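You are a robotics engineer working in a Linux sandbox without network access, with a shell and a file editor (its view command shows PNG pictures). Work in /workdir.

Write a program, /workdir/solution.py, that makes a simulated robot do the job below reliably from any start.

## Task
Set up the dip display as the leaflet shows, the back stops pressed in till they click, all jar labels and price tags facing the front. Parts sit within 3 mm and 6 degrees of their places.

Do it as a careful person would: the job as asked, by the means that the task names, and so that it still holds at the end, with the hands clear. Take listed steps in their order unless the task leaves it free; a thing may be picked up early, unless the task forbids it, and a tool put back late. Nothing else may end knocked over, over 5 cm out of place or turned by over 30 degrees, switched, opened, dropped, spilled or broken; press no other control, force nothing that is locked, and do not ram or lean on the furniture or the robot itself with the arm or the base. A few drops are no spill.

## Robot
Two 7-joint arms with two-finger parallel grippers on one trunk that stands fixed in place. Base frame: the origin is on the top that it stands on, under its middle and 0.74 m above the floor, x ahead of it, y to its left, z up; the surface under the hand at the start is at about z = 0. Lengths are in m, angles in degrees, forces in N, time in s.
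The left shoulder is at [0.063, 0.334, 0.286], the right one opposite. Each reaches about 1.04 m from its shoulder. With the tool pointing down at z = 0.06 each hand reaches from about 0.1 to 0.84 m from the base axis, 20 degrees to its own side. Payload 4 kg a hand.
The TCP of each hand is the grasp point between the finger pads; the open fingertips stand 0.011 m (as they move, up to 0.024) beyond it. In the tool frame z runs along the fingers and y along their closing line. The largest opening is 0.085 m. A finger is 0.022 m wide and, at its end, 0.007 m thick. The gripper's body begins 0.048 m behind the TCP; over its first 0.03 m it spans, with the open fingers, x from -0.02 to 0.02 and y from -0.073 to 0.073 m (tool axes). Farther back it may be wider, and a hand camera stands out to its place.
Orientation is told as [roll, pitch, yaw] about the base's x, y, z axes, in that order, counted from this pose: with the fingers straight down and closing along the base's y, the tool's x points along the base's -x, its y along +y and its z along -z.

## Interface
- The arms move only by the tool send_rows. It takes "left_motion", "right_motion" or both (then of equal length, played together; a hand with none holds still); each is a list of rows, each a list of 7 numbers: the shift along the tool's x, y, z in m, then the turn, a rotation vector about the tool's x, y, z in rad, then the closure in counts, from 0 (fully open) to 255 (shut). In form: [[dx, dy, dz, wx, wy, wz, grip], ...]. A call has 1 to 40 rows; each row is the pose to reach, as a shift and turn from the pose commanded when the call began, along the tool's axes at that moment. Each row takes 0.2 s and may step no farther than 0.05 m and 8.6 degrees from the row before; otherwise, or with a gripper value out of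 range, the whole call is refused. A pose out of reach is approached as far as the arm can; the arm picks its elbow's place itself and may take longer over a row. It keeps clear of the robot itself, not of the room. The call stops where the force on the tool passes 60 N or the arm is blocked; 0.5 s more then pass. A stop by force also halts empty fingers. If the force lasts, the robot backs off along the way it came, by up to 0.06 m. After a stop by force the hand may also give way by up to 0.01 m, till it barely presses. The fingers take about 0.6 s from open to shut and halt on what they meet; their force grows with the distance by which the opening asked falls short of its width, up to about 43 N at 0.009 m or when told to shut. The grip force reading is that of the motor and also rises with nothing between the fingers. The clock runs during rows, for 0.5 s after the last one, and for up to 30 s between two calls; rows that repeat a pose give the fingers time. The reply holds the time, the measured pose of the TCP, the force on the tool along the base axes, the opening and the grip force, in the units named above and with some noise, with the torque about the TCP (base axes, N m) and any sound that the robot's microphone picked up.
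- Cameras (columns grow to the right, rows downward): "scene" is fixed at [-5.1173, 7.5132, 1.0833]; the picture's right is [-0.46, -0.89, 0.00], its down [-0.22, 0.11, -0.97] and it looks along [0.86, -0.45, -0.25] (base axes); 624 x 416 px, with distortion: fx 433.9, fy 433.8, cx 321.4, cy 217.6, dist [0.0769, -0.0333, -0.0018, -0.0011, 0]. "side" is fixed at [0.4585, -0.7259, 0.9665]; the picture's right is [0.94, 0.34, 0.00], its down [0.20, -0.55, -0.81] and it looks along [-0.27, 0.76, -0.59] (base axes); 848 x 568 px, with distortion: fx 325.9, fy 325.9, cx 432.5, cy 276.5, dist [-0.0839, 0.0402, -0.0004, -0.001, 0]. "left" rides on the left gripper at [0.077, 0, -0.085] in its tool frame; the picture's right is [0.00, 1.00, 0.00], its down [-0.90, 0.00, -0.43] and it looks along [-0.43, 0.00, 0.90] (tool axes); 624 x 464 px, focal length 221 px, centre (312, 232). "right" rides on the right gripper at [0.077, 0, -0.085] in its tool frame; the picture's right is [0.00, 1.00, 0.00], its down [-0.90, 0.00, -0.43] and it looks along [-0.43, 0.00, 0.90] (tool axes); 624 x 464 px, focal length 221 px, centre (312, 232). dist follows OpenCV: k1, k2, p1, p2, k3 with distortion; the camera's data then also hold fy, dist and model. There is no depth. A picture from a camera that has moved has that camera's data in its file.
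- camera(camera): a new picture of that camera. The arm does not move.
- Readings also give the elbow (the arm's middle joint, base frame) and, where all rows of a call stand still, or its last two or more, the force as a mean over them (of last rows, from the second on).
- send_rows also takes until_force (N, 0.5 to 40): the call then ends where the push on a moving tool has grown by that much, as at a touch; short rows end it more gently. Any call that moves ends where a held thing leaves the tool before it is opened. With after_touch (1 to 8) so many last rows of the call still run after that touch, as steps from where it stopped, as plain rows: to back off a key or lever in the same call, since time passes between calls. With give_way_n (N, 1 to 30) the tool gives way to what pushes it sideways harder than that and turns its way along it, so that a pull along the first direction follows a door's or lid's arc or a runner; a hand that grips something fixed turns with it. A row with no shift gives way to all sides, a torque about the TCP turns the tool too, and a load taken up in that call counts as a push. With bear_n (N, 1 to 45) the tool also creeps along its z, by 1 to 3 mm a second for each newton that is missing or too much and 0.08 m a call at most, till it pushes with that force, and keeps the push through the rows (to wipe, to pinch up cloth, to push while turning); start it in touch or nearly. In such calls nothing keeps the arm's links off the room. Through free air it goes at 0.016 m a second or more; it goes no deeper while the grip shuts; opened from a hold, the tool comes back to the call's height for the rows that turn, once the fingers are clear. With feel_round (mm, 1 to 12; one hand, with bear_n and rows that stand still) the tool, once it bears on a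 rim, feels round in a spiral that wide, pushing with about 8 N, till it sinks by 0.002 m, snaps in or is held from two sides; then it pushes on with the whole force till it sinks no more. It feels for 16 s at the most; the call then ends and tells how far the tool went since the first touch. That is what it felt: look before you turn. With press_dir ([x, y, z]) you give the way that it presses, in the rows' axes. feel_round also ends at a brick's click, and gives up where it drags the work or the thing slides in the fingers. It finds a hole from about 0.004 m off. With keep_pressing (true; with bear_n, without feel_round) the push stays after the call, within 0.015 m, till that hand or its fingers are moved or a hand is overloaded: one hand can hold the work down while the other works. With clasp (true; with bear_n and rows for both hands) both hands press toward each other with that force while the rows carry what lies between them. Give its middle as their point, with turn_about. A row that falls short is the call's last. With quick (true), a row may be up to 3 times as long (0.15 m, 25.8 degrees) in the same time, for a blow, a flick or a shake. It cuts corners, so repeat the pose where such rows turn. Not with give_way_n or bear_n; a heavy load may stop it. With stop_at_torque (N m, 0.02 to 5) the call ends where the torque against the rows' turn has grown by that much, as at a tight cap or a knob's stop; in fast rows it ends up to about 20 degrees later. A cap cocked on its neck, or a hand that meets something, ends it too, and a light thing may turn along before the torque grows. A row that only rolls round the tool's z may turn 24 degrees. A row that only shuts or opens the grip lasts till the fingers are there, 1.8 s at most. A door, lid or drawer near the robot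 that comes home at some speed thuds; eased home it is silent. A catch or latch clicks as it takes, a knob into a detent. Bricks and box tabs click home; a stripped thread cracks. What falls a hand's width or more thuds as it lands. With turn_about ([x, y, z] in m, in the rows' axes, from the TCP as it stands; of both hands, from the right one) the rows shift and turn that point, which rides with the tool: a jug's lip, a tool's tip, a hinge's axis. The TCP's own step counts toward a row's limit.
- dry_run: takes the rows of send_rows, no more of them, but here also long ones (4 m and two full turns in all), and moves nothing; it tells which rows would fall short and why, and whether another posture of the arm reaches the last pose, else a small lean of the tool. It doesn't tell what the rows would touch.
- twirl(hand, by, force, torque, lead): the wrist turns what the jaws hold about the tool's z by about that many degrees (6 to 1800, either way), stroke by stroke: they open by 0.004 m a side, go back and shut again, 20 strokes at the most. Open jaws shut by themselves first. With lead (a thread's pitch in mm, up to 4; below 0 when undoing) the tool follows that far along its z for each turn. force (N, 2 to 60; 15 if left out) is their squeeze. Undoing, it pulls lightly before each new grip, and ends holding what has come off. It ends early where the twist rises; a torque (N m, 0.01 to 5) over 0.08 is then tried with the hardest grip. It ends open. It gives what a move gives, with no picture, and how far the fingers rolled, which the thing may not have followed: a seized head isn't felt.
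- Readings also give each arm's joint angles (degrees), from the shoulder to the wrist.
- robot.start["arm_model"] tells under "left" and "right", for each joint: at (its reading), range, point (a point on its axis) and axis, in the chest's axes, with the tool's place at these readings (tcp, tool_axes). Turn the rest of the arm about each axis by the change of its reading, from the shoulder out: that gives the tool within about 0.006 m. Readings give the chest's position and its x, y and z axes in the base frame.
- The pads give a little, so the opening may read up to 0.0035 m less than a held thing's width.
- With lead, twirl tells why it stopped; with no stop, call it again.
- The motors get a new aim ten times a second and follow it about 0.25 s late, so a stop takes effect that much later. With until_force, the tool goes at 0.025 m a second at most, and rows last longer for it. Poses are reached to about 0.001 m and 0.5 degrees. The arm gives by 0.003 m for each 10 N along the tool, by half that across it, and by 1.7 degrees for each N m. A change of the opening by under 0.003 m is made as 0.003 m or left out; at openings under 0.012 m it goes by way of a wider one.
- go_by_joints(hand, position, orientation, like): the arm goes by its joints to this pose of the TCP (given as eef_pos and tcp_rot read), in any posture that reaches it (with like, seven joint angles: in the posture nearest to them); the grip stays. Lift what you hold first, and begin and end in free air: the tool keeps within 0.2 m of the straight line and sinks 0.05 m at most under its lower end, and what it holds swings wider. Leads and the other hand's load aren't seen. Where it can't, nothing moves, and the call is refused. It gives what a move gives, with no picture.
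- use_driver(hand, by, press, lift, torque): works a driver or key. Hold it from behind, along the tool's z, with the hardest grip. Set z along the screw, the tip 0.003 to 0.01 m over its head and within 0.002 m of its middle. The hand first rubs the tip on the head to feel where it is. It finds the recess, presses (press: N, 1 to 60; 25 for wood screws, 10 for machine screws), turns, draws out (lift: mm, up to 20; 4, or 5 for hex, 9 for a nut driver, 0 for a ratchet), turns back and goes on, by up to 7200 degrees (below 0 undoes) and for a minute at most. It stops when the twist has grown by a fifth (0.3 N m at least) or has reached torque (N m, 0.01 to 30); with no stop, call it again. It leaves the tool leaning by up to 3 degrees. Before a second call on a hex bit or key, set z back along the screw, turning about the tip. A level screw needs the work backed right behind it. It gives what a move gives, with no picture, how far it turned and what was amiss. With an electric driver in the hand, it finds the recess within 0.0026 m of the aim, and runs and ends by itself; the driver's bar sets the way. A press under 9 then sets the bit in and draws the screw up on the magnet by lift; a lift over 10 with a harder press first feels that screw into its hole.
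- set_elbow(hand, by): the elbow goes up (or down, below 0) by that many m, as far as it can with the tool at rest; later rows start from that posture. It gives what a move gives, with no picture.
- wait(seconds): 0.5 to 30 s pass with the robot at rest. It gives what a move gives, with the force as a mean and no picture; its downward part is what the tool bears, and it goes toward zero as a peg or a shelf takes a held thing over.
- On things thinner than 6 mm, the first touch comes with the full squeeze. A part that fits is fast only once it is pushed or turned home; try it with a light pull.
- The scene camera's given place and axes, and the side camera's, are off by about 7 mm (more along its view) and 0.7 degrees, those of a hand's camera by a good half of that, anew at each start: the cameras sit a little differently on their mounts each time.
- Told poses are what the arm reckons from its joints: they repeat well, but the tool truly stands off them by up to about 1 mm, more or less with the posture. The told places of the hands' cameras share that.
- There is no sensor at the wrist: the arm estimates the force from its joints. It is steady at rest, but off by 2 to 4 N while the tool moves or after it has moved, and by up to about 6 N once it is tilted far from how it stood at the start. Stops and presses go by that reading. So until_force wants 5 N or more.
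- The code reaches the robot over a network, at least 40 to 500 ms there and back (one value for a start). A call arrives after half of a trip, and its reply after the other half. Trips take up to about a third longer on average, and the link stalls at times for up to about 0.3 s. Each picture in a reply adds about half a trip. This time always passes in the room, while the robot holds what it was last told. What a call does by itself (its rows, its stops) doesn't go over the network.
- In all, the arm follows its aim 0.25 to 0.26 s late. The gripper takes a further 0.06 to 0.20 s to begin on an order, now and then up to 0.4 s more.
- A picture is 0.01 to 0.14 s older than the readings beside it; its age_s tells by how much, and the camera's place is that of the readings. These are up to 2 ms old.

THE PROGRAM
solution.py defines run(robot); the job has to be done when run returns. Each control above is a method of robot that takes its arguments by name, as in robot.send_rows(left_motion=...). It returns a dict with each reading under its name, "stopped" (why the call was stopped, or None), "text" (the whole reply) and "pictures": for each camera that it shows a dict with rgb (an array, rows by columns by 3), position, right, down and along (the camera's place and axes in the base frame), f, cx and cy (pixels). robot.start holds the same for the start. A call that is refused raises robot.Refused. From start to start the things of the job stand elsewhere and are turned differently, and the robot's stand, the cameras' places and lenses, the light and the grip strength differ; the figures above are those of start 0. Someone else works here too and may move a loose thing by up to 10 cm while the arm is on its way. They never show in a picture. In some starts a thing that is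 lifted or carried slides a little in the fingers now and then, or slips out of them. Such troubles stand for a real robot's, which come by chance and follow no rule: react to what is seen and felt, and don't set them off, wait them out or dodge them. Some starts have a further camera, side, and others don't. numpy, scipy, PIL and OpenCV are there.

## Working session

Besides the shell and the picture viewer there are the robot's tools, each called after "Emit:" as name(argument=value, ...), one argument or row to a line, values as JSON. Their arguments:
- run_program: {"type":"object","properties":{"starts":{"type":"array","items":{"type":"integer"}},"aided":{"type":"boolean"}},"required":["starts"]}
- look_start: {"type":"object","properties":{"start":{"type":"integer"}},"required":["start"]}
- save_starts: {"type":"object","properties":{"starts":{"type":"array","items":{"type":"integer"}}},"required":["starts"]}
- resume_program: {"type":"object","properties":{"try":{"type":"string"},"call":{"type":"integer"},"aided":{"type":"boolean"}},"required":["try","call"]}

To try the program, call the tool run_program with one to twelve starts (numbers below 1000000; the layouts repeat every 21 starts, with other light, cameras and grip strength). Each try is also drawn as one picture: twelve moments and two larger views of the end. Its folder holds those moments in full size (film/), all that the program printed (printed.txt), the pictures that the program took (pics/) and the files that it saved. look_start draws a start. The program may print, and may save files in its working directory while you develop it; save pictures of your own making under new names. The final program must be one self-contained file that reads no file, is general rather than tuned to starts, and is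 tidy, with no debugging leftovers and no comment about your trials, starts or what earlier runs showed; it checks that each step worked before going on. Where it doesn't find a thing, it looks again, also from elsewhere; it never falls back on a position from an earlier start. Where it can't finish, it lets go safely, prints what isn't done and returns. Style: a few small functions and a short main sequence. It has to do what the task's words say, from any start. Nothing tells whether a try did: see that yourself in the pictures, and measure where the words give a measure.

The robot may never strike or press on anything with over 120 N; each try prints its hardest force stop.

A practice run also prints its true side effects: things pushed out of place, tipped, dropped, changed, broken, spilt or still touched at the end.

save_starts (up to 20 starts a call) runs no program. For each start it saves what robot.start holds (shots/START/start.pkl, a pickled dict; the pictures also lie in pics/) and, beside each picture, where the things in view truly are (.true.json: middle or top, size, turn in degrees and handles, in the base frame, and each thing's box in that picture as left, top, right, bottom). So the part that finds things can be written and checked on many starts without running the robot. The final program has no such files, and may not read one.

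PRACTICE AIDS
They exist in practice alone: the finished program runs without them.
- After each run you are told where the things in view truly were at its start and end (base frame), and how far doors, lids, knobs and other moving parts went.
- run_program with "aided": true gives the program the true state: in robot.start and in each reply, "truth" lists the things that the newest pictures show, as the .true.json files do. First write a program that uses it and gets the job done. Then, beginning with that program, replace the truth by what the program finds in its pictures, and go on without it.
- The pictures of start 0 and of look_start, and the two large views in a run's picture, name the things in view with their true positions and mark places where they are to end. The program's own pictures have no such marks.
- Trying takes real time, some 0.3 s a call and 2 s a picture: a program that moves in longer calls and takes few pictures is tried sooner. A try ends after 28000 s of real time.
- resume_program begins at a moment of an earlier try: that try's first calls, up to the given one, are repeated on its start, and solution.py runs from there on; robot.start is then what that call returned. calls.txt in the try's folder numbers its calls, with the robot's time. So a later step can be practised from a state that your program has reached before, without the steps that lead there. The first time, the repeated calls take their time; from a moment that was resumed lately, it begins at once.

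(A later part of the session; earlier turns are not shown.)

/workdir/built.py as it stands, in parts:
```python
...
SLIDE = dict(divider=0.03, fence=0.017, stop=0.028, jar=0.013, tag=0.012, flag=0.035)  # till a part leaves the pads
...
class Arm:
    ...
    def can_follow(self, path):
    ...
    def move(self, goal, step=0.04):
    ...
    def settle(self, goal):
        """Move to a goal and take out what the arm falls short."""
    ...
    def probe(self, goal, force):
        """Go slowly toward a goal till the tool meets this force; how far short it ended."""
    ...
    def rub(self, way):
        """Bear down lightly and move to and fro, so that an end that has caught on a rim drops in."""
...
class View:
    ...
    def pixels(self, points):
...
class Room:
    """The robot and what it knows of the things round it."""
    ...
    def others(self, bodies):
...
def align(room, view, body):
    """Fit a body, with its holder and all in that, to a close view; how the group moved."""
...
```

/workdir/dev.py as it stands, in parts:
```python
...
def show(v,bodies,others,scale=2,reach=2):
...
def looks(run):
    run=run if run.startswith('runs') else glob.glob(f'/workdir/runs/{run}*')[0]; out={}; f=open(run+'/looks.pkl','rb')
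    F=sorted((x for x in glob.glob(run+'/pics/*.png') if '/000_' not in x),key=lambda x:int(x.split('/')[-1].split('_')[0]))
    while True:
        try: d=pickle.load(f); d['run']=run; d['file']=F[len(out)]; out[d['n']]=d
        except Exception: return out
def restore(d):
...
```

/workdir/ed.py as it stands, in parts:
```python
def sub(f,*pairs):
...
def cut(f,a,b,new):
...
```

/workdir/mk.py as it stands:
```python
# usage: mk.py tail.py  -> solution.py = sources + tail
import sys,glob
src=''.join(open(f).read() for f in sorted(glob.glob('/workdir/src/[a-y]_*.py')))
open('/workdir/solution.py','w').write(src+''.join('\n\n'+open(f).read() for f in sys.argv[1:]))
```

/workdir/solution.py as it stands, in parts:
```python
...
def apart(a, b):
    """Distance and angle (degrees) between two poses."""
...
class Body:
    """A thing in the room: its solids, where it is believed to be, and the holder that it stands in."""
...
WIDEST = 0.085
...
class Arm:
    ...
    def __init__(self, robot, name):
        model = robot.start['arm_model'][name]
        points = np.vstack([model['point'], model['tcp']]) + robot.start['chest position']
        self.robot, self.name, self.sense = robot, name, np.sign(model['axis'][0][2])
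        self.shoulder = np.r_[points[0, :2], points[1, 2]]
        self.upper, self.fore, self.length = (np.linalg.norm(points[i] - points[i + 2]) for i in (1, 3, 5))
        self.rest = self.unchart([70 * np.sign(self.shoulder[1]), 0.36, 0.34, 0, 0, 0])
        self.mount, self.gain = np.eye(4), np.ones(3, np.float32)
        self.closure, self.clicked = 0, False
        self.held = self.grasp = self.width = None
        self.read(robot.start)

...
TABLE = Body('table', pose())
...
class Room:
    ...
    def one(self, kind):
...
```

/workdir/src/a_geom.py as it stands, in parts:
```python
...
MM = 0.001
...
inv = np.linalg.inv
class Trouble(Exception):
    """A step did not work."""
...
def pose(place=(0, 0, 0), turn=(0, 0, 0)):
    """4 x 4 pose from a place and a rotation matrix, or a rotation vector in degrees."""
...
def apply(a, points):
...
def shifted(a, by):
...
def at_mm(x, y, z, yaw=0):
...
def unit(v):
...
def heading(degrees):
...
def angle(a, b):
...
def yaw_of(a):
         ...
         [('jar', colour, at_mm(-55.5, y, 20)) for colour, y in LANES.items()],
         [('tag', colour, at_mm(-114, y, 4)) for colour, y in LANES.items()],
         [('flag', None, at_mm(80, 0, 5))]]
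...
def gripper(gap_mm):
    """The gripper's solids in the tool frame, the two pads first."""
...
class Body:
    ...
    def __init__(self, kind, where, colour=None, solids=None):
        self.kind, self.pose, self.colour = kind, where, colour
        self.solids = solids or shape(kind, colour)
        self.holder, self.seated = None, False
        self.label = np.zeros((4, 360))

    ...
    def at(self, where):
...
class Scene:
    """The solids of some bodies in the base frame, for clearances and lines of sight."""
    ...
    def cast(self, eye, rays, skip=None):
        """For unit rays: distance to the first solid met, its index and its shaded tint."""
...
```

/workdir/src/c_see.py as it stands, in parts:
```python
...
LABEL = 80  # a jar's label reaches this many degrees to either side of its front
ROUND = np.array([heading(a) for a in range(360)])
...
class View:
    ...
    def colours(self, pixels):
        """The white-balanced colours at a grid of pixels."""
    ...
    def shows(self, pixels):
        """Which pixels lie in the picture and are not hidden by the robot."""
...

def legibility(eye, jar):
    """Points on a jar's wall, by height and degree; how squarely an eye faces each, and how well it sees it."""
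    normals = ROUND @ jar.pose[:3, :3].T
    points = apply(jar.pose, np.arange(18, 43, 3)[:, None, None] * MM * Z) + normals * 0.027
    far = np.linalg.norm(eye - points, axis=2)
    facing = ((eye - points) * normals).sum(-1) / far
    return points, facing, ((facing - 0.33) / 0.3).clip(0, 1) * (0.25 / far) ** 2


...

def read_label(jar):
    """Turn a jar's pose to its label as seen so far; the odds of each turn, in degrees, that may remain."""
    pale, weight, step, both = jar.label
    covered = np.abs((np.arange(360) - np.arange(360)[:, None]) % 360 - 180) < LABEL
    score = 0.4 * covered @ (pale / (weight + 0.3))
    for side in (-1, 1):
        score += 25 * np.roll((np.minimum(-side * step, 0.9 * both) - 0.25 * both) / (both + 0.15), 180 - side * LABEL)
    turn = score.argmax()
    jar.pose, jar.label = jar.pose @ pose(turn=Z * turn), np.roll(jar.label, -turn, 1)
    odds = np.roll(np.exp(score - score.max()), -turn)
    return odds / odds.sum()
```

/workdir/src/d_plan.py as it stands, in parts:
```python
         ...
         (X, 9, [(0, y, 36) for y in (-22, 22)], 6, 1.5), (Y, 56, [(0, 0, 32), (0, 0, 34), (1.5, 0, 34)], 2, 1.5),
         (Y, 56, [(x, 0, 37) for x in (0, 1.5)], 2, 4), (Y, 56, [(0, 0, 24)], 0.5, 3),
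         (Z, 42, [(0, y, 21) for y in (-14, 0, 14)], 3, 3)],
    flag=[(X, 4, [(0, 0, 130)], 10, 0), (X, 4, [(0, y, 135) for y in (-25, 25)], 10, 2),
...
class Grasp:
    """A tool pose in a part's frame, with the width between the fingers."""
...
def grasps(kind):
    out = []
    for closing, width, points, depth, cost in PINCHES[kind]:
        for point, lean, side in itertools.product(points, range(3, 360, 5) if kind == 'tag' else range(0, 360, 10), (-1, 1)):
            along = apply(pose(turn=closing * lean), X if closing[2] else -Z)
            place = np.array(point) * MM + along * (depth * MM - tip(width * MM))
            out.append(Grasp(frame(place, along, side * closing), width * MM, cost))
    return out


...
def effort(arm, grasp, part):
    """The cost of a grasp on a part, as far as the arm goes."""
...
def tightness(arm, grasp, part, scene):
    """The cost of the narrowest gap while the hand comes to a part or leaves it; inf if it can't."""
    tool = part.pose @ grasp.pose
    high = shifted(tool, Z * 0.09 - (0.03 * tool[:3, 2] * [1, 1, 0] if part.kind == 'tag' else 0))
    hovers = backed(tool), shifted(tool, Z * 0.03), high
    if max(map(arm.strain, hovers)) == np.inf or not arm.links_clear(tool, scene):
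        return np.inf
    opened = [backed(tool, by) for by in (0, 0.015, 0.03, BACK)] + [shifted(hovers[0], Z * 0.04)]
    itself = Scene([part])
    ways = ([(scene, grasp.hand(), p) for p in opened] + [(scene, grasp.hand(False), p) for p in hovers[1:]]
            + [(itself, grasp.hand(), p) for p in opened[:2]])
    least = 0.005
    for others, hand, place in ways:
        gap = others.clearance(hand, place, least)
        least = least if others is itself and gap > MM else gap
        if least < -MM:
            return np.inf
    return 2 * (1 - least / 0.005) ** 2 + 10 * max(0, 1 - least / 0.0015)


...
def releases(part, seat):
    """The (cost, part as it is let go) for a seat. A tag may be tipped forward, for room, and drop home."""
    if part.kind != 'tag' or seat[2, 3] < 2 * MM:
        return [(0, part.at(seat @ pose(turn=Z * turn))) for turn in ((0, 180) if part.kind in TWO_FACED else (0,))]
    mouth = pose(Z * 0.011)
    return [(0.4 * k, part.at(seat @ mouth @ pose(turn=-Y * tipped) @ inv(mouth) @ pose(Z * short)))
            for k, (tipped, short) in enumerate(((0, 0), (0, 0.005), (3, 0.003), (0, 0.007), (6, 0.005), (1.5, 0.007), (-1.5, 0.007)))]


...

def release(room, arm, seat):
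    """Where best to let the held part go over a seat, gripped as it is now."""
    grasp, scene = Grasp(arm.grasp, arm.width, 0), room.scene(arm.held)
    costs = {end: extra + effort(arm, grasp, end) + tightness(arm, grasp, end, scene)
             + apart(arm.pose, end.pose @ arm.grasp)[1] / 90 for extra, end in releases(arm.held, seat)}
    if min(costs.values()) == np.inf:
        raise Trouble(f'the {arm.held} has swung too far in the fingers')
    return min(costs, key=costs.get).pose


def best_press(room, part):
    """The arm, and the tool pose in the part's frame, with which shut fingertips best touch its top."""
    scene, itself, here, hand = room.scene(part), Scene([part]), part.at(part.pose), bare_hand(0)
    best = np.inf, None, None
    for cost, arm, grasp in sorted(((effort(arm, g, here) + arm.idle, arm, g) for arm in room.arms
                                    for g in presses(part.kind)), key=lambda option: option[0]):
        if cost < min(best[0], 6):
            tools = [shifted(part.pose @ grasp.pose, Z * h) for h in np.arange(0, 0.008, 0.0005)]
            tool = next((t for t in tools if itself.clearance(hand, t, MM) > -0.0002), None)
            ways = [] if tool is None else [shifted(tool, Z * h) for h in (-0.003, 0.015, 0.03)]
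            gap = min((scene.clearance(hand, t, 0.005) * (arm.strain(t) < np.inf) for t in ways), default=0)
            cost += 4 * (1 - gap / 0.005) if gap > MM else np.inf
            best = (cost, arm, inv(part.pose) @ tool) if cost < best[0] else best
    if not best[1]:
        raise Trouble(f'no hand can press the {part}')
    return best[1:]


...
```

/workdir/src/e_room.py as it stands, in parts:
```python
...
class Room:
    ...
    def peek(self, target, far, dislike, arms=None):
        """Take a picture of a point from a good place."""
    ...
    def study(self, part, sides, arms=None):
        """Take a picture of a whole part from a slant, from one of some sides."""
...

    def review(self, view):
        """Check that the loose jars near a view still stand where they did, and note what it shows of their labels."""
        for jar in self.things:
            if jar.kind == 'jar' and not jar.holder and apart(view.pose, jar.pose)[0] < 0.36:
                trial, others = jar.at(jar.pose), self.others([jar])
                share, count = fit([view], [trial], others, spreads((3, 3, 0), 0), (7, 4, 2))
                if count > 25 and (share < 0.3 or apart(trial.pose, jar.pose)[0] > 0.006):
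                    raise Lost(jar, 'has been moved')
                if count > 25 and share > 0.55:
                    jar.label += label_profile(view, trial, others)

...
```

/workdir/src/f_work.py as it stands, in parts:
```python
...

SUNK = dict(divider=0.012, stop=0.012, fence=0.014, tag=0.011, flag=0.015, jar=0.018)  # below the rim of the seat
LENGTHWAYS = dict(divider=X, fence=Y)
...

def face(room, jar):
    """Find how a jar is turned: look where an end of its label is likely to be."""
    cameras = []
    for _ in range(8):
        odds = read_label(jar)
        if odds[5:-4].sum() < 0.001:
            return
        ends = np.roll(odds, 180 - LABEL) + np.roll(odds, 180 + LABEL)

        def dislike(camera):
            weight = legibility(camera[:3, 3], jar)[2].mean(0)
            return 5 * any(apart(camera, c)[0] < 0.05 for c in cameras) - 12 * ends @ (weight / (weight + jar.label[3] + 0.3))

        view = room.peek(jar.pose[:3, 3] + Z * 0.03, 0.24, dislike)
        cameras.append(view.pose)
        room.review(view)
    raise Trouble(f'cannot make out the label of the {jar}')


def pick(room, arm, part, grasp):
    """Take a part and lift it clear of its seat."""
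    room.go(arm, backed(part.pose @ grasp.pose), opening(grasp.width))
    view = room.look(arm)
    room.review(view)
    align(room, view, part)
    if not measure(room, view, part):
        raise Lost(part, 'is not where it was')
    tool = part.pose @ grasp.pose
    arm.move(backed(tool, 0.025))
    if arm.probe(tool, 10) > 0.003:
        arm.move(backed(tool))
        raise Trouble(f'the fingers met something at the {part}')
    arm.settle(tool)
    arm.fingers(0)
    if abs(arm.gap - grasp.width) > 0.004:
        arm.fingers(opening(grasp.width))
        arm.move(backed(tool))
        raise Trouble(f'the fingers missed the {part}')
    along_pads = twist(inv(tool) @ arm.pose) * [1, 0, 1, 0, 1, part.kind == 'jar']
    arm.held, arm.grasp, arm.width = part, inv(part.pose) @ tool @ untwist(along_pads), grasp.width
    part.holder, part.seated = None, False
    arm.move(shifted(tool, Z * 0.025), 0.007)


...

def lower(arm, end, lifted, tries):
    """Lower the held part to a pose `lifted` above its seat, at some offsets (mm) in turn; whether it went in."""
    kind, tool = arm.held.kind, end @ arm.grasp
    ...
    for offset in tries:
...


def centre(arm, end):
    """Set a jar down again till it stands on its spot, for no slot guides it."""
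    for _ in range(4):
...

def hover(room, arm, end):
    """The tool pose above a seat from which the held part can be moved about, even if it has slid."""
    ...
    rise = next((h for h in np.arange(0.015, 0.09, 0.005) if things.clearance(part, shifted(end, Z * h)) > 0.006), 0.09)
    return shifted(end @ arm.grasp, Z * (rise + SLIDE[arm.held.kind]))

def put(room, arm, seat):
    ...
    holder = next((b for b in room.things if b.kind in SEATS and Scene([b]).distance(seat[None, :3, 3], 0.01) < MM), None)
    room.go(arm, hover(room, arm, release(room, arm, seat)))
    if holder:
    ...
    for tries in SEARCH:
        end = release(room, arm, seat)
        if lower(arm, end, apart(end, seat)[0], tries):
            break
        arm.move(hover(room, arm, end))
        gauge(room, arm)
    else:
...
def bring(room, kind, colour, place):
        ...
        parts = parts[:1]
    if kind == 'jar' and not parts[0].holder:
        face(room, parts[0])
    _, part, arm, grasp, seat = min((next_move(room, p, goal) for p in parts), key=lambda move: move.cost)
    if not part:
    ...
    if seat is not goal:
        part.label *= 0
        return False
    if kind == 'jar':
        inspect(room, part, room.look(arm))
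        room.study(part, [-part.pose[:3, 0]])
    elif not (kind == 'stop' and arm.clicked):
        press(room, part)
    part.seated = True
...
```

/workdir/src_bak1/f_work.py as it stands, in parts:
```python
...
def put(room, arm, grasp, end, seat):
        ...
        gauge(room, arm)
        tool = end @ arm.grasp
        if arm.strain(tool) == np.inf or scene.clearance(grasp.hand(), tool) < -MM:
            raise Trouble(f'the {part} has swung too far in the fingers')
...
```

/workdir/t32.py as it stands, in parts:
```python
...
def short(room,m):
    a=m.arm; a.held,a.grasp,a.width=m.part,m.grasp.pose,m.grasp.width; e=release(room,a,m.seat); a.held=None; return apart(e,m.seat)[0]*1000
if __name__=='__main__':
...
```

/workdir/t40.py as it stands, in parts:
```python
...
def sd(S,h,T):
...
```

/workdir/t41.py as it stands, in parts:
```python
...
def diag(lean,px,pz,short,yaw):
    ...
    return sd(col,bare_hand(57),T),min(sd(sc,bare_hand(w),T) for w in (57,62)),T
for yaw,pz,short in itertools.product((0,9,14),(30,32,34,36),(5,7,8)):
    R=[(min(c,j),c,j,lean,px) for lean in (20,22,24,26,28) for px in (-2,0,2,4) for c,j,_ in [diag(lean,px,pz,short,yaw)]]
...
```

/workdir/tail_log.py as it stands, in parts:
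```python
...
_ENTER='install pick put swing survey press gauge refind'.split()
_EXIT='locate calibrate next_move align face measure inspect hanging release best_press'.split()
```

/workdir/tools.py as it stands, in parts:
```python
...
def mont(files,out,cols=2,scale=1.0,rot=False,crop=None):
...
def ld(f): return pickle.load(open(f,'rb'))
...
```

View /workdir/m1.png

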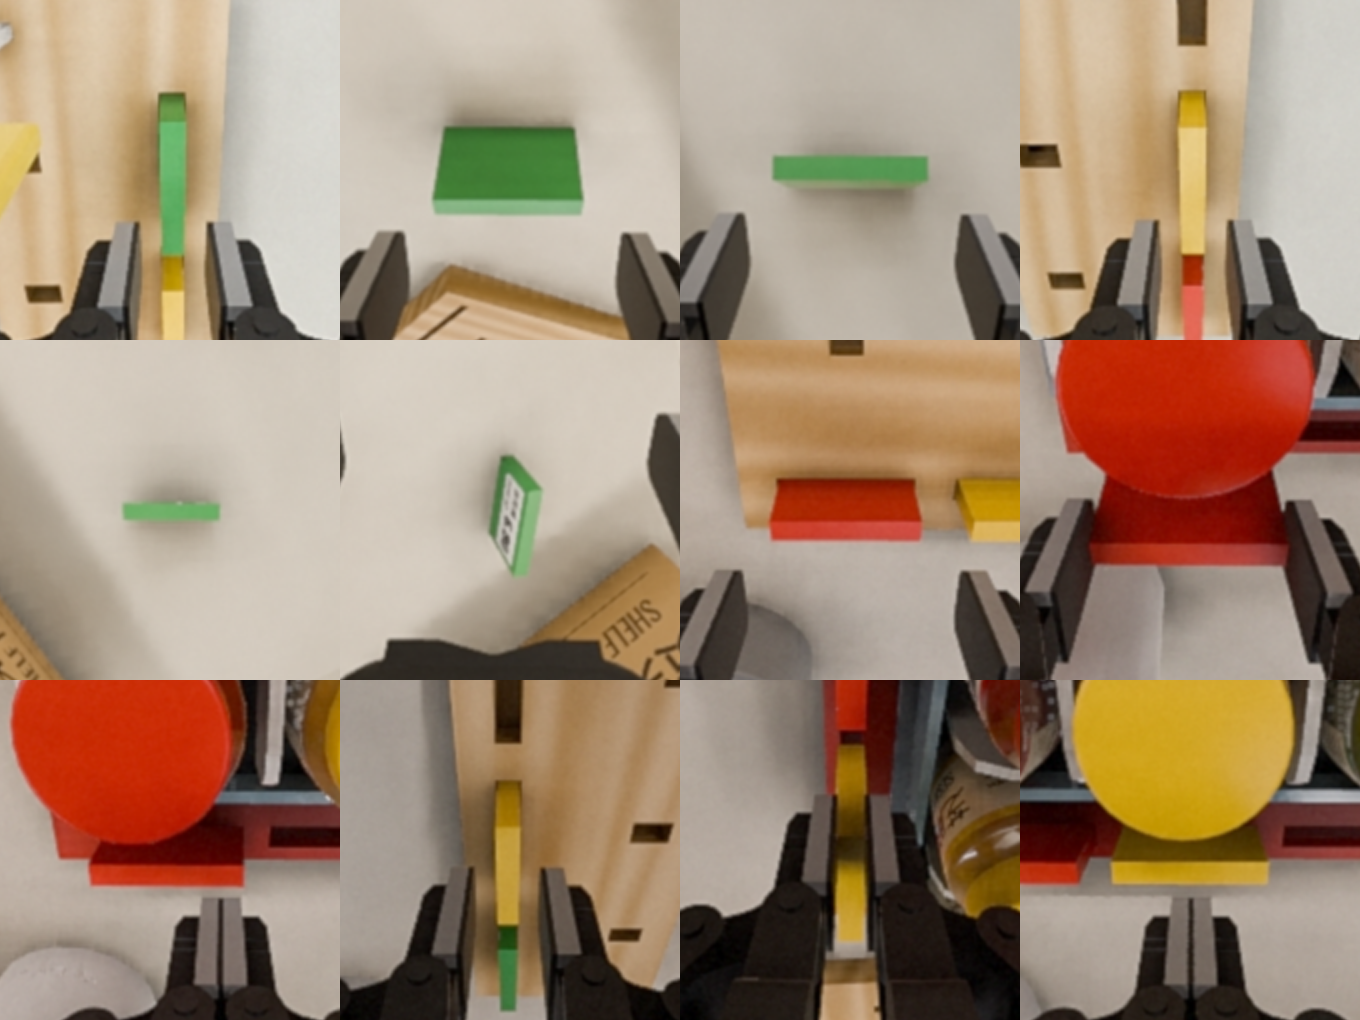

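```bash
cd /workdir; cat > t43.py <<'E'
from dev import *
ims=[]
for run,ns in (('018_start22',(654,690,713,746)),('018_start45',(589,601,613,649))):
  L=looks(run)
  for n in ns:
    v,W,h=restore(L[n]); T=[b for b in W if b.kind=='tag']; 
    t=h or min(T,key=lambda b:np.linalg.norm(b.pose[:3,3]-L[n]['pose'][:3,3])); room=Room.__new__(Room); room.things=W
    tr=[x for x in L[n]['truth'] if 'tag' in x['name'] and t.colour in x['name']]
    if not h: align(room,v,t)
    print(run,n,t,(apply(t.pose,Z*.021)*1000).round(1),round(yaw_of(t.pose),1),[(x['centre'],x['size'],x['yaw'],x.get('foot_top_z')) for x in tr])
    c=apply(t.pose,Z*.025); u=v.pixels(c).astype(int); im=show(v,[t],room.others([t]),3); x,y=max(0,u[0]-57)*3,max(0,u[1]-57)*3; ims.append(im[y:y+340,x:x+340])
mont(ims,'m1.png',4)
E
OMP_NUM_THREADS=1 python t43.py
```

```text
018_start22 654 green tag [  87.8 -633.5   26.2] 7.6 [([0.088, -0.633, 0.026], [0.056, 0.009, 0.042], -83.0, [0.005, 0.047])]
018_start22 690 green tag [357.9 239.5  20.3] 60.3 [([0.358, 0.241, 0.021], [0.056, 0.009, 0.042], -30.0, [0.0, 0.042])]
018_start22 713 green tag [360.7 239.8  20.3] 60.2 [([0.361, 0.24, 0.021], [0.056, 0.009, 0.042], -30.0, [0.0, 0.042])]
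018_start22 746 yellow tag [  77.9 -561.1   27.4] 7.4 [([0.078, -0.559, 0.026], [0.056, 0.009, 0.042], -83.0, [0.005, 0.047])]
018_start45 589 red tag [141.3 -52.9  26.3] 6.7 [([0.14, -0.054, 0.026], [0.056, 0.009, 0.042], -83.0, [0.005, 0.047])]
018_start45 601 red tag [177.4 268.8  56.7] -0.4 [([0.176, 0.269, 0.057], [0.056, 0.009, 0.042], -90.0, [0.036, 0.078])]
018_start45 613 red tag [176.2 267.9  23.4] 0.1 [([0.176, 0.268, 0.026], [0.056, 0.009, 0.042], -90.0, [0.005, 0.047])]
018_start45 649 yellow tag [176.5 200.3  23.9] -0.0 [([0.176, 0.2, 0.026], [0.056, 0.009, 0.042], -90.0, [0.005, 0.047])]
```

View /workdir/m1.png

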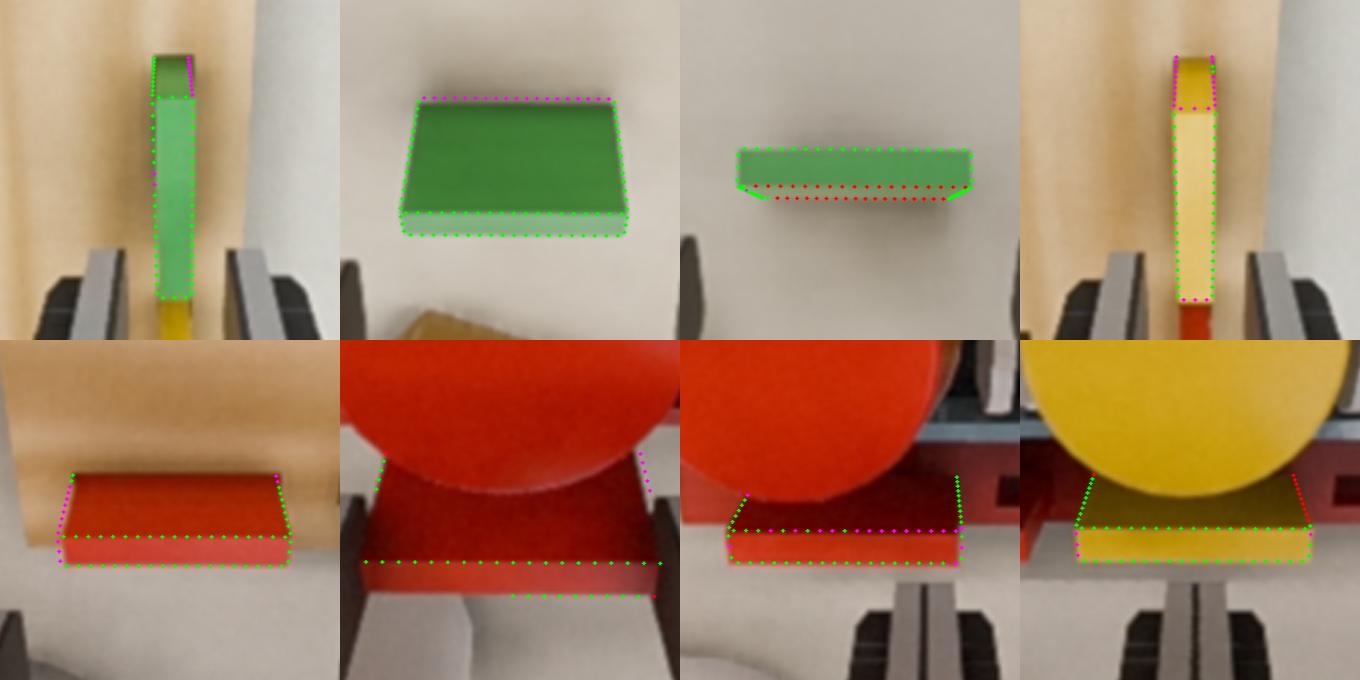

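```bash
cd /workdir; head -3 runs/018_start22/calls.txt; sed -n '645,650p;674,677p' runs/018_start22/calls.txt | cut -c1-150; cat > mkres.py <<'E'
# usage: mkres.py run n [tails...]: solution.py that goes on from look n of a run
import sys,pickle,base64,os,glob
from dev import looks, ld
run,n=sys.argv[1],int(sys.argv[2]); L=looks(run); d=L[n]
cal={x['arm']:(x['mount'],x['gain']) for k,x in L.items() if k<=n}
st=ld('shots/%d/start.pkl'%(int(d['run'].split('start')[1])%21%20))
blob=base64.b64encode(pickle.dumps(dict(things=d['things'],cal=cal,model=st['arm_model'],chest=st['chest position']))).decode()
open('tail_res.py','w').write(f'''import pickle,base64
_ST=pickle.loads(base64.b64decode({blob!r}))
def _restore(room):
    W=[TABLE if k=='table' else Body(k,p,c) for k,c,p,_,_ in _ST['things']]
    for b,(_,_,_,h,s) in zip(W,_ST['things']): b.holder=None if h is None else W[h]; b.seated=bool(s or h is not None and W[h].kind=='base')
    room.things=W
    for a in room.arms: a.mount,a.gain=_ST['cal'][a.name]; a.closure=int(np.clip(round(255*(1-a.gap/WIDEST)),0,255))
Room.survey=_restore
_install=install
def install(room,kind,colour,place):
    goal=room.one('base').pose@place
    if not any(b.seated and b.kind==kind and apart(b.pose,goal)[0]<0.01 for b in room.things): _install(room,kind,colour,place)
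_init=Room.__init__
def _init2(s,robot):
    robot.start.setdefault('arm_model',_ST['model']); robot.start.setdefault('chest position',_ST['chest']); _init(s,robot)
Room.__init__=_init2
''')
os.system('python mk.py tail_res.py '+' '.join(sys.argv[3:])+' tail_log.py')
k=list(L).index(n); calls=[l for l in open(d['run']+'/calls.txt') if 'camera' in l]; print(d['run'],calls[k][:80])
E
python mkres.py 018_start22 690
```

```text
1 0.2 s dry_run
2 4.0 s send_rows
3 4.9 s send_rows
645 930.2 s send_rows
646 931.8 s send_rows
647 932.7 s send_rows
648 932.8 s camera
649 959.9 s dry_run
650 961.5 s send_rows
674 1014.4 s send_rows
675 1015.7 s send_rows
676 1019.3 s dry_run
677 1019.7 s dry_run
/workdir/runs/018_start22 690 1043.0 s camera
```

```bash
cd /workdir; sed -i "s/d\['file'\]=F\[len(out)\]/d['file']=F[len(out)] if F else None/" dev.py; cat t36.py; cat > t36.py <<'E'
from dev import *
for run in sorted(glob.glob('runs/01[678]*')):
    L=looks(run); ns=list(L)
    for a,b,c in zip(ns,ns[1:],ns[2:]):
        if L[a]['who']=='pick' and L[b]['who']=='put' and L[b]['held'] is not None and L[b]['things'][L[b]['held']][0]=='jar':
            i=L[b]['held']; out=[]
            for n in (a,b,c):
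                k,col,P,_,_=L[n]['things'][i]; T=[t for t in L[n]['truth'] if 'jar' in t['name'] and col in t['name']]
                if not T: break
                cc=apply(P,Z*.037); t=min(T,key=lambda t:np.linalg.norm(t['centre']-cc)); d=(t['centre']-cc)@L[n]['pose'][:3,:3]*1000
                out.append(((t['yaw']+90-yaw_of(P)+180)%360-180,d,t['yaw']))
            if len(out)==3:
                Ta,Tb=L[a]['pose'],L[b]['pose']; P=L[a]['things'][i][2]; g=inv(P)@Ta
                print(run[5:],a,col[0],L[a]['arm'][0],'err %5.1f %5.1f %5.1f'%tuple(o[0] for o in out),'spin %5.1f'%(out[1][0]-out[0][0]),'lean %2.0f'%angle(Ta[:3,2],-Z),'closing %4.0f'%(np.degrees(np.arctan2(g[1,1],g[0,1]))-out[0][0]),'turn %4.0f'%((yaw_of(Tb)-yaw_of(Ta)+180)%360-180),out[0][1][:2].round(1),out[1][1].round(1),'gap %.1f'%(L[b]['gap']*1000))
E
OMP_NUM_THREADS=1 python t36.py | sort -k10,10n | awk 'NR<14 || NR>52'; OMP_NUM_THREADS=1 python t36.py | wc -l
```

```text
import re,glob,numpy as np
for f in sorted(glob.glob('runs/01[67]*/log.txt')):
    t=open(f).read(); o=[]
    for m in re.finditer(r'> pick #\d+ t=\d+ (\w+) (\w+) jar@.*?lean(\d+)\)\n(.*?)(?=> pick|\Z)',t,re.S):
        b=m.group(4); a=re.search(r'\(pick\).*?%s jar true-est \[(.*?)\] yaw (\S+)'%m.group(2),b); p=re.search(r'\((put|bring)\).*?%s jar\*? true-est \[(.*?)\] yaw (\S+)'%m.group(2),b); g=re.findall(r'gap (\S+)',b)
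        if a and p and len(g)>1: o.append('%s l%s %+.1f>%+.1f %s'%(m.group(1)[0],m.group(3),float(a.group(2)),float(p.group(3))-float(a.group(2)),g[1][3:]))
    print(f[5:16],' | '.join(o))
017_start27 420 g l err  -1.6  -6.9  -7.0 spin  -5.3 lean  0 closing -178 turn  -57 [1.5 0.6] [ 0.6 -0.7  0.8] gap 45.2
017_start27 510 g r err   0.0  -1.0   0.0 spin  -1.1 lean 20 closing  -60 turn   25 [0.9 2.1] [ 1.2  0.  -0.7] gap 45.5
017_start21 472 y r err   0.2  -0.8  -0.9 spin  -1.0 lean 10 closing -120 turn  -25 [-0.7  0.7] [-0.9  0.3  2. ] gap 45.2
018_start45 476 r r err   0.8  -0.1   0.1 spin  -0.9 lean  0 closing -136 turn  -41 [-0.1  0.7] [-2.4  0.  -1. ] gap 45.2
016_start23 423 g l err  -0.2  -1.0   0.1 spin  -0.8 lean  0 closing -180 turn  -55 [0.7 0.2] [ 0.2  0.1 -1.4] gap 45.5
016_start22 447 g l err   5.0   4.3   4.1 spin  -0.7 lean  0 closing -140 turn   -0 [-0.7  0.7] [-0.5  0.1 -2.1] gap 45.5
016_start22 492 y r err  -0.4  -1.1   0.0 spin  -0.7 lean 20 closing  -60 turn  -16 [ 0.1 -0.4] [-0.4  0.2 -0.4] gap 45.5
017_start24 584 y r err   1.8   1.2   1.9 spin  -0.7 lean 10 closing -137 turn  -56 [-0.2  0.4] [-0.9  0.1 -0.5] gap 45.2
017_start28 432 r r err  -0.6  -1.2  -1.0 spin  -0.7 lean 10 closing  -45 turn   40 [0.2 0.8] [ 0.4  0.6 -1.3] gap 45.2
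017_start21 439 r r err  -0.4  -1.0  -1.0 spin  -0.6 lean  0 closing -135 turn  -69 [-0.6 -0.6] [-0.2 -0.5 -0.7] gap 45.2
017_start22 534 y r err  -2.3  -2.8  -2.9 spin  -0.6 lean 20 closing  -58 turn  -19 [ 0.4 -0.6] [-0.7 -0.1 -1. ] gap 45.5
018_start22 450 r r err   1.5   0.9   1.1 spin  -0.6 lean 10 closing  -47 turn   42 [ 0.6 -0.5] [ 0.7  0.  -1.5] gap 45.5
016_start22 325 g r err  -0.7  -1.2  -1.0 spin  -0.5 lean 20 closing  -90 turn  -52 [ 0.6 -0.5] [ 0.5  0.2 -1.6] gap 45.5
016_start22 355 y r err   0.5   1.0   1.0 spin   0.5 lean 10 closing  -61 turn   -1 [0.7 0. ] [-0.1 -0.  -0.6] gap 45.2
017_start22 378 g r err  -1.3  -0.8  -1.0 spin   0.5 lean 20 closing -119 turn  -60 [0.2 0.2] [-0.1  0.5 -0.4] gap 45.2
018_start45 440 g r err   1.4   2.0   2.1 spin   0.6 lean  0 closing   -1 turn  -56 [-0.6 -1.1] [-0.2 -0.3 -1.4] gap 45.6
017_start27 397 y l err   0.1   0.8   1.1 spin   0.7 lean 10 closing -120 turn   16 [0.8 0.4] [ 0.7  0.6 -1.3] gap 45.5
017_start21 382 y l err  -0.7   0.2   0.1 spin   0.9 lean  0 closing  180 turn   33 [-0.1  1.1] [ 0.3 -0.6 -1.3] gap 45.5
018_start22 546 g l err  -2.0  -0.9  -0.9 spin   1.1 lean  0 closing -133 turn   -2 [0. 0.] [-0.  -0.3  4. ] gap 44.9
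58
```

```bash
cd /workdir; python - <<'E'
from ed import *
sub('src/a_geom.py',"at_mm(-114, y, 4)","at_mm(-114, y, 5)","self.label = np.zeros((4, 360))","self.label = np.zeros((5, 360))")
sub('src/d_plan.py',
"""         (Y, 56, [(x, 0, 37) for x in (0, 1.5)], 2, 4), (Y, 56, [(0, 0, 24)], 0.5, 3),
""","""         *[(heading(a), 56, [(0.5, 0, 36), (1.5, 0, 38)], 2, 3) for a in (85, 95)], (Y, 56, [(0, 0, 24)], 0.5, 3),
""",
"range(3, 360, 5)","range(4, 360, 5)",
"mouth = pose(Z * 0.011)","mouth = pose(Z * 0.01)",
"""    return [(0.4 * k, part.at(seat @ mouth @ pose(turn=-Y * tipped) @ inv(mouth) @ pose(Z * short)))
            for k, (tipped, short) in enumerate(((0, 0), (0, 0.005), (3, 0.003), (0, 0.007), (6, 0.005), (1.5, 0.007), (-1.5, 0.007)))]
""","""    return [(0.4 * k, part.at(seat @ mouth @ pose(turn=-Y * tipped) @ inv(mouth) @ pose(Z * short * MM)))
            for k, (tipped, short) in enumerate(((0, 0), (0, 4), (3, 2), (0, 6.5), (6, 4), (1, 6.5), (-1, 6.5), (-2, 6.5)))]
""")
cut('src/d_plan.py','def release(room','def best_press','''def ways_in(room, arm, seat):
    """The poses in which the held part can be let go over a seat, gripped as it is now; the best first."""
    grasp, scene = Grasp(arm.grasp, arm.width, 0), room.scene(arm.held)
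    costs = {end: extra + effort(arm, grasp, end) + tightness(arm, grasp, end, scene)
             + apart(arm.pose, end.pose @ arm.grasp)[1] / 90 for extra, end in releases(arm.held, seat)}
    ends = [end.pose for end in sorted(costs, key=costs.get) if costs[end] < np.inf]
    if not ends:
        raise Trouble(f'the {arm.held} has swung too far in the fingers')
    return [end for end in ends if apart(end, ends[0])[1] < 90]


''')
sub('src/d_plan.py',"if least < -MM:","if least < -0.002:")
cut('src/f_work.py','def lower(','def centre(','''def lower(arm, ends, seat, tries):
    """Lower the held part toward a seat, at some offsets (mm) in turn; whether it went in."""
    kind, height = arm.held.kind, arm.pose[2, 3]
    for offset, end in ((o, e) for o in tries for e in ends[:1]):
        aims = {shifted(e @ arm.grasp, seat[:3, :3] @ np.r_[offset, 0] * MM).tobytes(): e for e in ends}
    return False


''')
cut('src/f_work.py','def lower(','def centre(','''def lower(arm, ends, aside, seat):
    """Lower the held part, a little aside, to the first of some poses that the arm can reach; whether it went in."""
    kind = arm.held.kind
    for end in ends:
        tool = shifted(end @ arm.grasp, seat[:3, :3] @ np.r_[aside, 0] * MM)
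        above = shifted(tool, Z * (arm.pose[2, 3] - tool[2, 3]))
        if arm.can_follow([above, shifted(tool, Z * 0.005), tool]):
            break
    else:
        return False
    lifted = apart(end, seat)[0]
    bottom = shifted(tool, -Z * (0 if lifted > MM else 0.012))
    arm.settle(above)
    arm.probe(bottom, 15)
    if kind in LENGTHWAYS and arm.pose[2, 3] - tool[2, 3] > 0.0025:
        arm.rub(end[:3, :3] @ LENGTHWAYS[kind] * 0.003)
        arm.probe(bottom, 15)
    if arm.pose[2, 3] - tool[2, 3] < max(0.0015, SUNK[kind] - lifted - 0.0035):
        return True
    arm.move(shifted(arm.pose, Z * 0.004))
    return False


''')
sub('src/f_work.py',"tag=0.011","tag=0.01",
"    return shifted(end @ arm.grasp, Z * (rise + SLIDE[arm.held.kind]))","""    tool = end @ arm.grasp
    return shifted(tool, Z * (rise + SLIDE[arm.held.kind]) - 0.012 * tool[:3, 2] * [1, 1, 0])""",
"hover(room, arm, release(room, arm, seat))","hover(room, arm, ways_in(room, arm, seat)[0])",
"""        end = release(room, arm, seat)
        if lower(arm, end, apart(end, seat)[0], tries):
            break
        arm.move(hover(room, arm, end))
""","""        ends = ways_in(room, arm, seat)
        if any(lower(arm, ends, aside, seat) for aside in tries):
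            break
        arm.move(hover(room, arm, ends[0]))
""",
"centre(arm, end)\n    arm.held","centre(arm, seat)\n    arm.held")
cut('src/f_work.py','def face(','def pick(','''def face(room, jar, most):
    """Find how a jar is turned, with so many looks at where an end of its label is likely to be; whether that did it."""
    cameras, things = [], Scene(room.others([jar]))
    while (odds := read_label(jar))[5:-4].sum() > 0.001:
        if len(cameras) == most:
            return False
        ends = (np.roll(odds, 180 - LABEL) + np.roll(odds, 180 + LABEL)).reshape(-1, 5).sum(1)

        def dislike(camera):
            weight = legibility(camera[:3, 3], jar, things, np.s_[::3, 2::5])[2].mean(0)
            return (5 * any(apart(camera, c)[0] < 0.05 for c in cameras)
                    - 12 * ends @ (weight / (weight + jar.label[3, 2::5] + 0.3)))

        view = room.peek(jar.pose[:3, 3] + Z * 0.03, 0.24, dislike)
        cameras.append(view.pose)
        room.review(view, jar)
    return True


''')
sub('src/f_work.py',"""    if kind == 'jar' and not parts[0].holder:
        face(room, parts[0])
""","""    if kind == 'jar' and not parts[0].holder and not face(room, parts[0], 8):
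        raise Trouble(f'cannot make out the label of the {parts[0]}')
""","""        room.study(part, [-part.pose[:3, 0]])
""","""        part.label *= 0
        part.label[4] = -(((np.arange(360) + 180) % 360 - 180) / 6) ** 2 / 2
        before = part.pose
        face(room, part, 2)
        print('   label check', round(yaw_of(part.pose) - yaw_of(before), 1))
        part.pose = before
""")
cut('src/c_see.py','def legibility','def read_label','''def legibility(eye, jar, things, some=np.s_[:]):
    """Points on a jar's wall, by height and degree; how squarely an eye faces each, and how well it sees it."""
    wall = ROUND * 0.027 + np.arange(18, 44, 2)[:, None, None] * MM * Z
    points, normals = apply(jar.pose, wall[some]), unit(wall[some] * [1, 1, 0]) @ jar.pose[:3, :3].T
    far = np.linalg.norm(eye - points, axis=2)
    facing = ((eye - points) * normals).sum(-1) / far
    weight = ((facing - 0.33) / 0.3).clip(0, 1) * (0.25 / far) ** 2
    weight[weight > 0] *= things.cast(eye, unit(points - eye)[weight > 0])[0] > far[weight > 0]
    return points, facing, weight


def label_profile(view, jar, others):
    """For each degree round a jar: how pale a view shows it and how sharply that changes, each with its weight."""
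    points, facing, weight = legibility(view.pose[:3, 3], jar, Scene(others))
    free = (weight > 0) & view.shows(view.pixels(points))
    weight *= cv2.erode(np.tile(free, 3).astype(np.uint8), np.ones((3, 7)))[:, 360:720]
    blue = np.log(view.colours(view.pixels(points))[..., 2].clip(0) + 20) + facing  # glass is paler at a slant
    pale = np.sort(blue * (weight > 0), 0)[-2]
    weight = weight.mean(0) * ((weight > 0).sum(0) > 2)
    step = sum(np.roll(pale, -k) - np.roll(pale, k) for k in (3, 4)) / 2
    both = np.minimum(np.roll(weight, 4), np.roll(weight, -4))
    return np.array([((pale - 5.3) / 0.3).clip(-1, 1) * weight, weight, step * both, both, 0 * both])


''')
sub('src/c_see.py',"pale, weight, step, both = jar.label","pale, weight, step, both, belief = jar.label","score = 0.4 * covered","score = belief + 0.4 * covered")
sub('src/e_room.py',"def review(self, view):","def review(self, view, also=None):","if jar.kind == 'jar' and not jar.holder and apart","if jar.kind == 'jar' and (jar is also or not jar.holder) and apart")
sub('tail_log.py',"hanging release best_press","hanging ways_in best_press lower")
sub('t32.py',"e=release(room,a,m.seat)","e=ways_in(room,a,m.seat)[0]")
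E
export OMP_NUM_THREADS=1; python -c "import dev"; (python t32.py 5 1  > o1.txt &  python t32.py 5 5 12 > o2.txt; wait); cat o1.txt o2.txt
cat > t44.py <<'E'
from t40 import *
from t41 import diag
E
sed -i 's/^for yaw,pz,short in/if __name__=="__main__":\n  for yaw,pz,short in/' t41.py
cat >> t44.py <<'E'
N='pad pad back kn1 kn2 inner crank back kn1 kn2 inner crank palm boxm boxp wrist cam'.split()
for a in ((24,.5,34,6.5,0),(24,.5,34,6.5,5),(24,1.5,36,6.5,5),(24,1.5,36,6.5,9)):
    c,j,T=diag(*a); print(a,(T[:3,3]*1000).round(1),end=': ')
    for n,s in zip(N,gripper(60)):
        h=Scene([Body('h',pose(),solids=[s])]); d=sd(sc,h,T); c=sd(col,h,T)
        if d<6: print(n,'%.1f'%d,end='; ')
        if c<6: print(n,'COL %.1f'%c,end='; ')
    print()
E
python t44.py
```

```text
1 (151s) tagG 13.6 r w9 l1 s0 ->[360. 240.   0.] | tagG 6.3 l w56 l24 s4 | P l [ 7. 27. 67.] l24 y-3 g3.8 | tagY 11.1 r w9 l9 s0 ->[360. 240.   0.] | tagY 3.5 l w56 l9 s6 | P l [ 4.  4. 67.] l12 y-1 g10.2 | tagR 11.2 r w9 l19 s0 ->[400. 120.   0.] | tagR 2.6 l w9 l6 s4 | P l [ 0.  0. 66.] l0 y0 g14.0
5 (16s) tagR 6.6 r w56 l24 s4 | P r [  7. -27.  67.] l24 y3 g3.9 | tagY 3.9 r w56 l9 s6 | P r [ 0. -5. 67.] l12 y0 g5.9 | tagG 5.9 r w56 l11 s6 | P r [ 0.  0. 66.] l0 y0 g14.0
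12 (51s) tagG 8.6 r w9 l1 s0 ->[400.   0.   0.] | tagG 1.7 l w56 l1 s0 | P l [ 0. 20. 66.] l0 y0 g14.0 | tagY 6.3 r w56 l19 s6 | P l [ 0.  0. 66.] l0 y0 g14.0 | tagR 6.7 r w56 l19 s6 | P l [ 0.  0. 66.] l0 y0 g14.0
(24, 0.5, 34, 6.5, 0) [134.7 318.   64. ]: pad COL 1.9; inner 4.2; kn1 1.5; kn2 -0.5; inner 4.2; boxm COL 2.0; cam 5.0; 
(24, 0.5, 34, 6.5, 5) [134.7 317.3  64. ]: pad COL 4.7; inner 2.4; kn1 4.3; kn2 3.2; boxm COL 2.6; cam 5.0; 
(24, 1.5, 36, 6.5, 5) [135.7 317.3  66. ]: pad COL 5.6; inner 2.8; kn1 4.1; kn2 3.9; boxm COL 3.6; 
(24, 1.5, 36, 6.5, 9) [135.6 316.7  66. ]: inner 1.3; boxm COL 3.7; 
```

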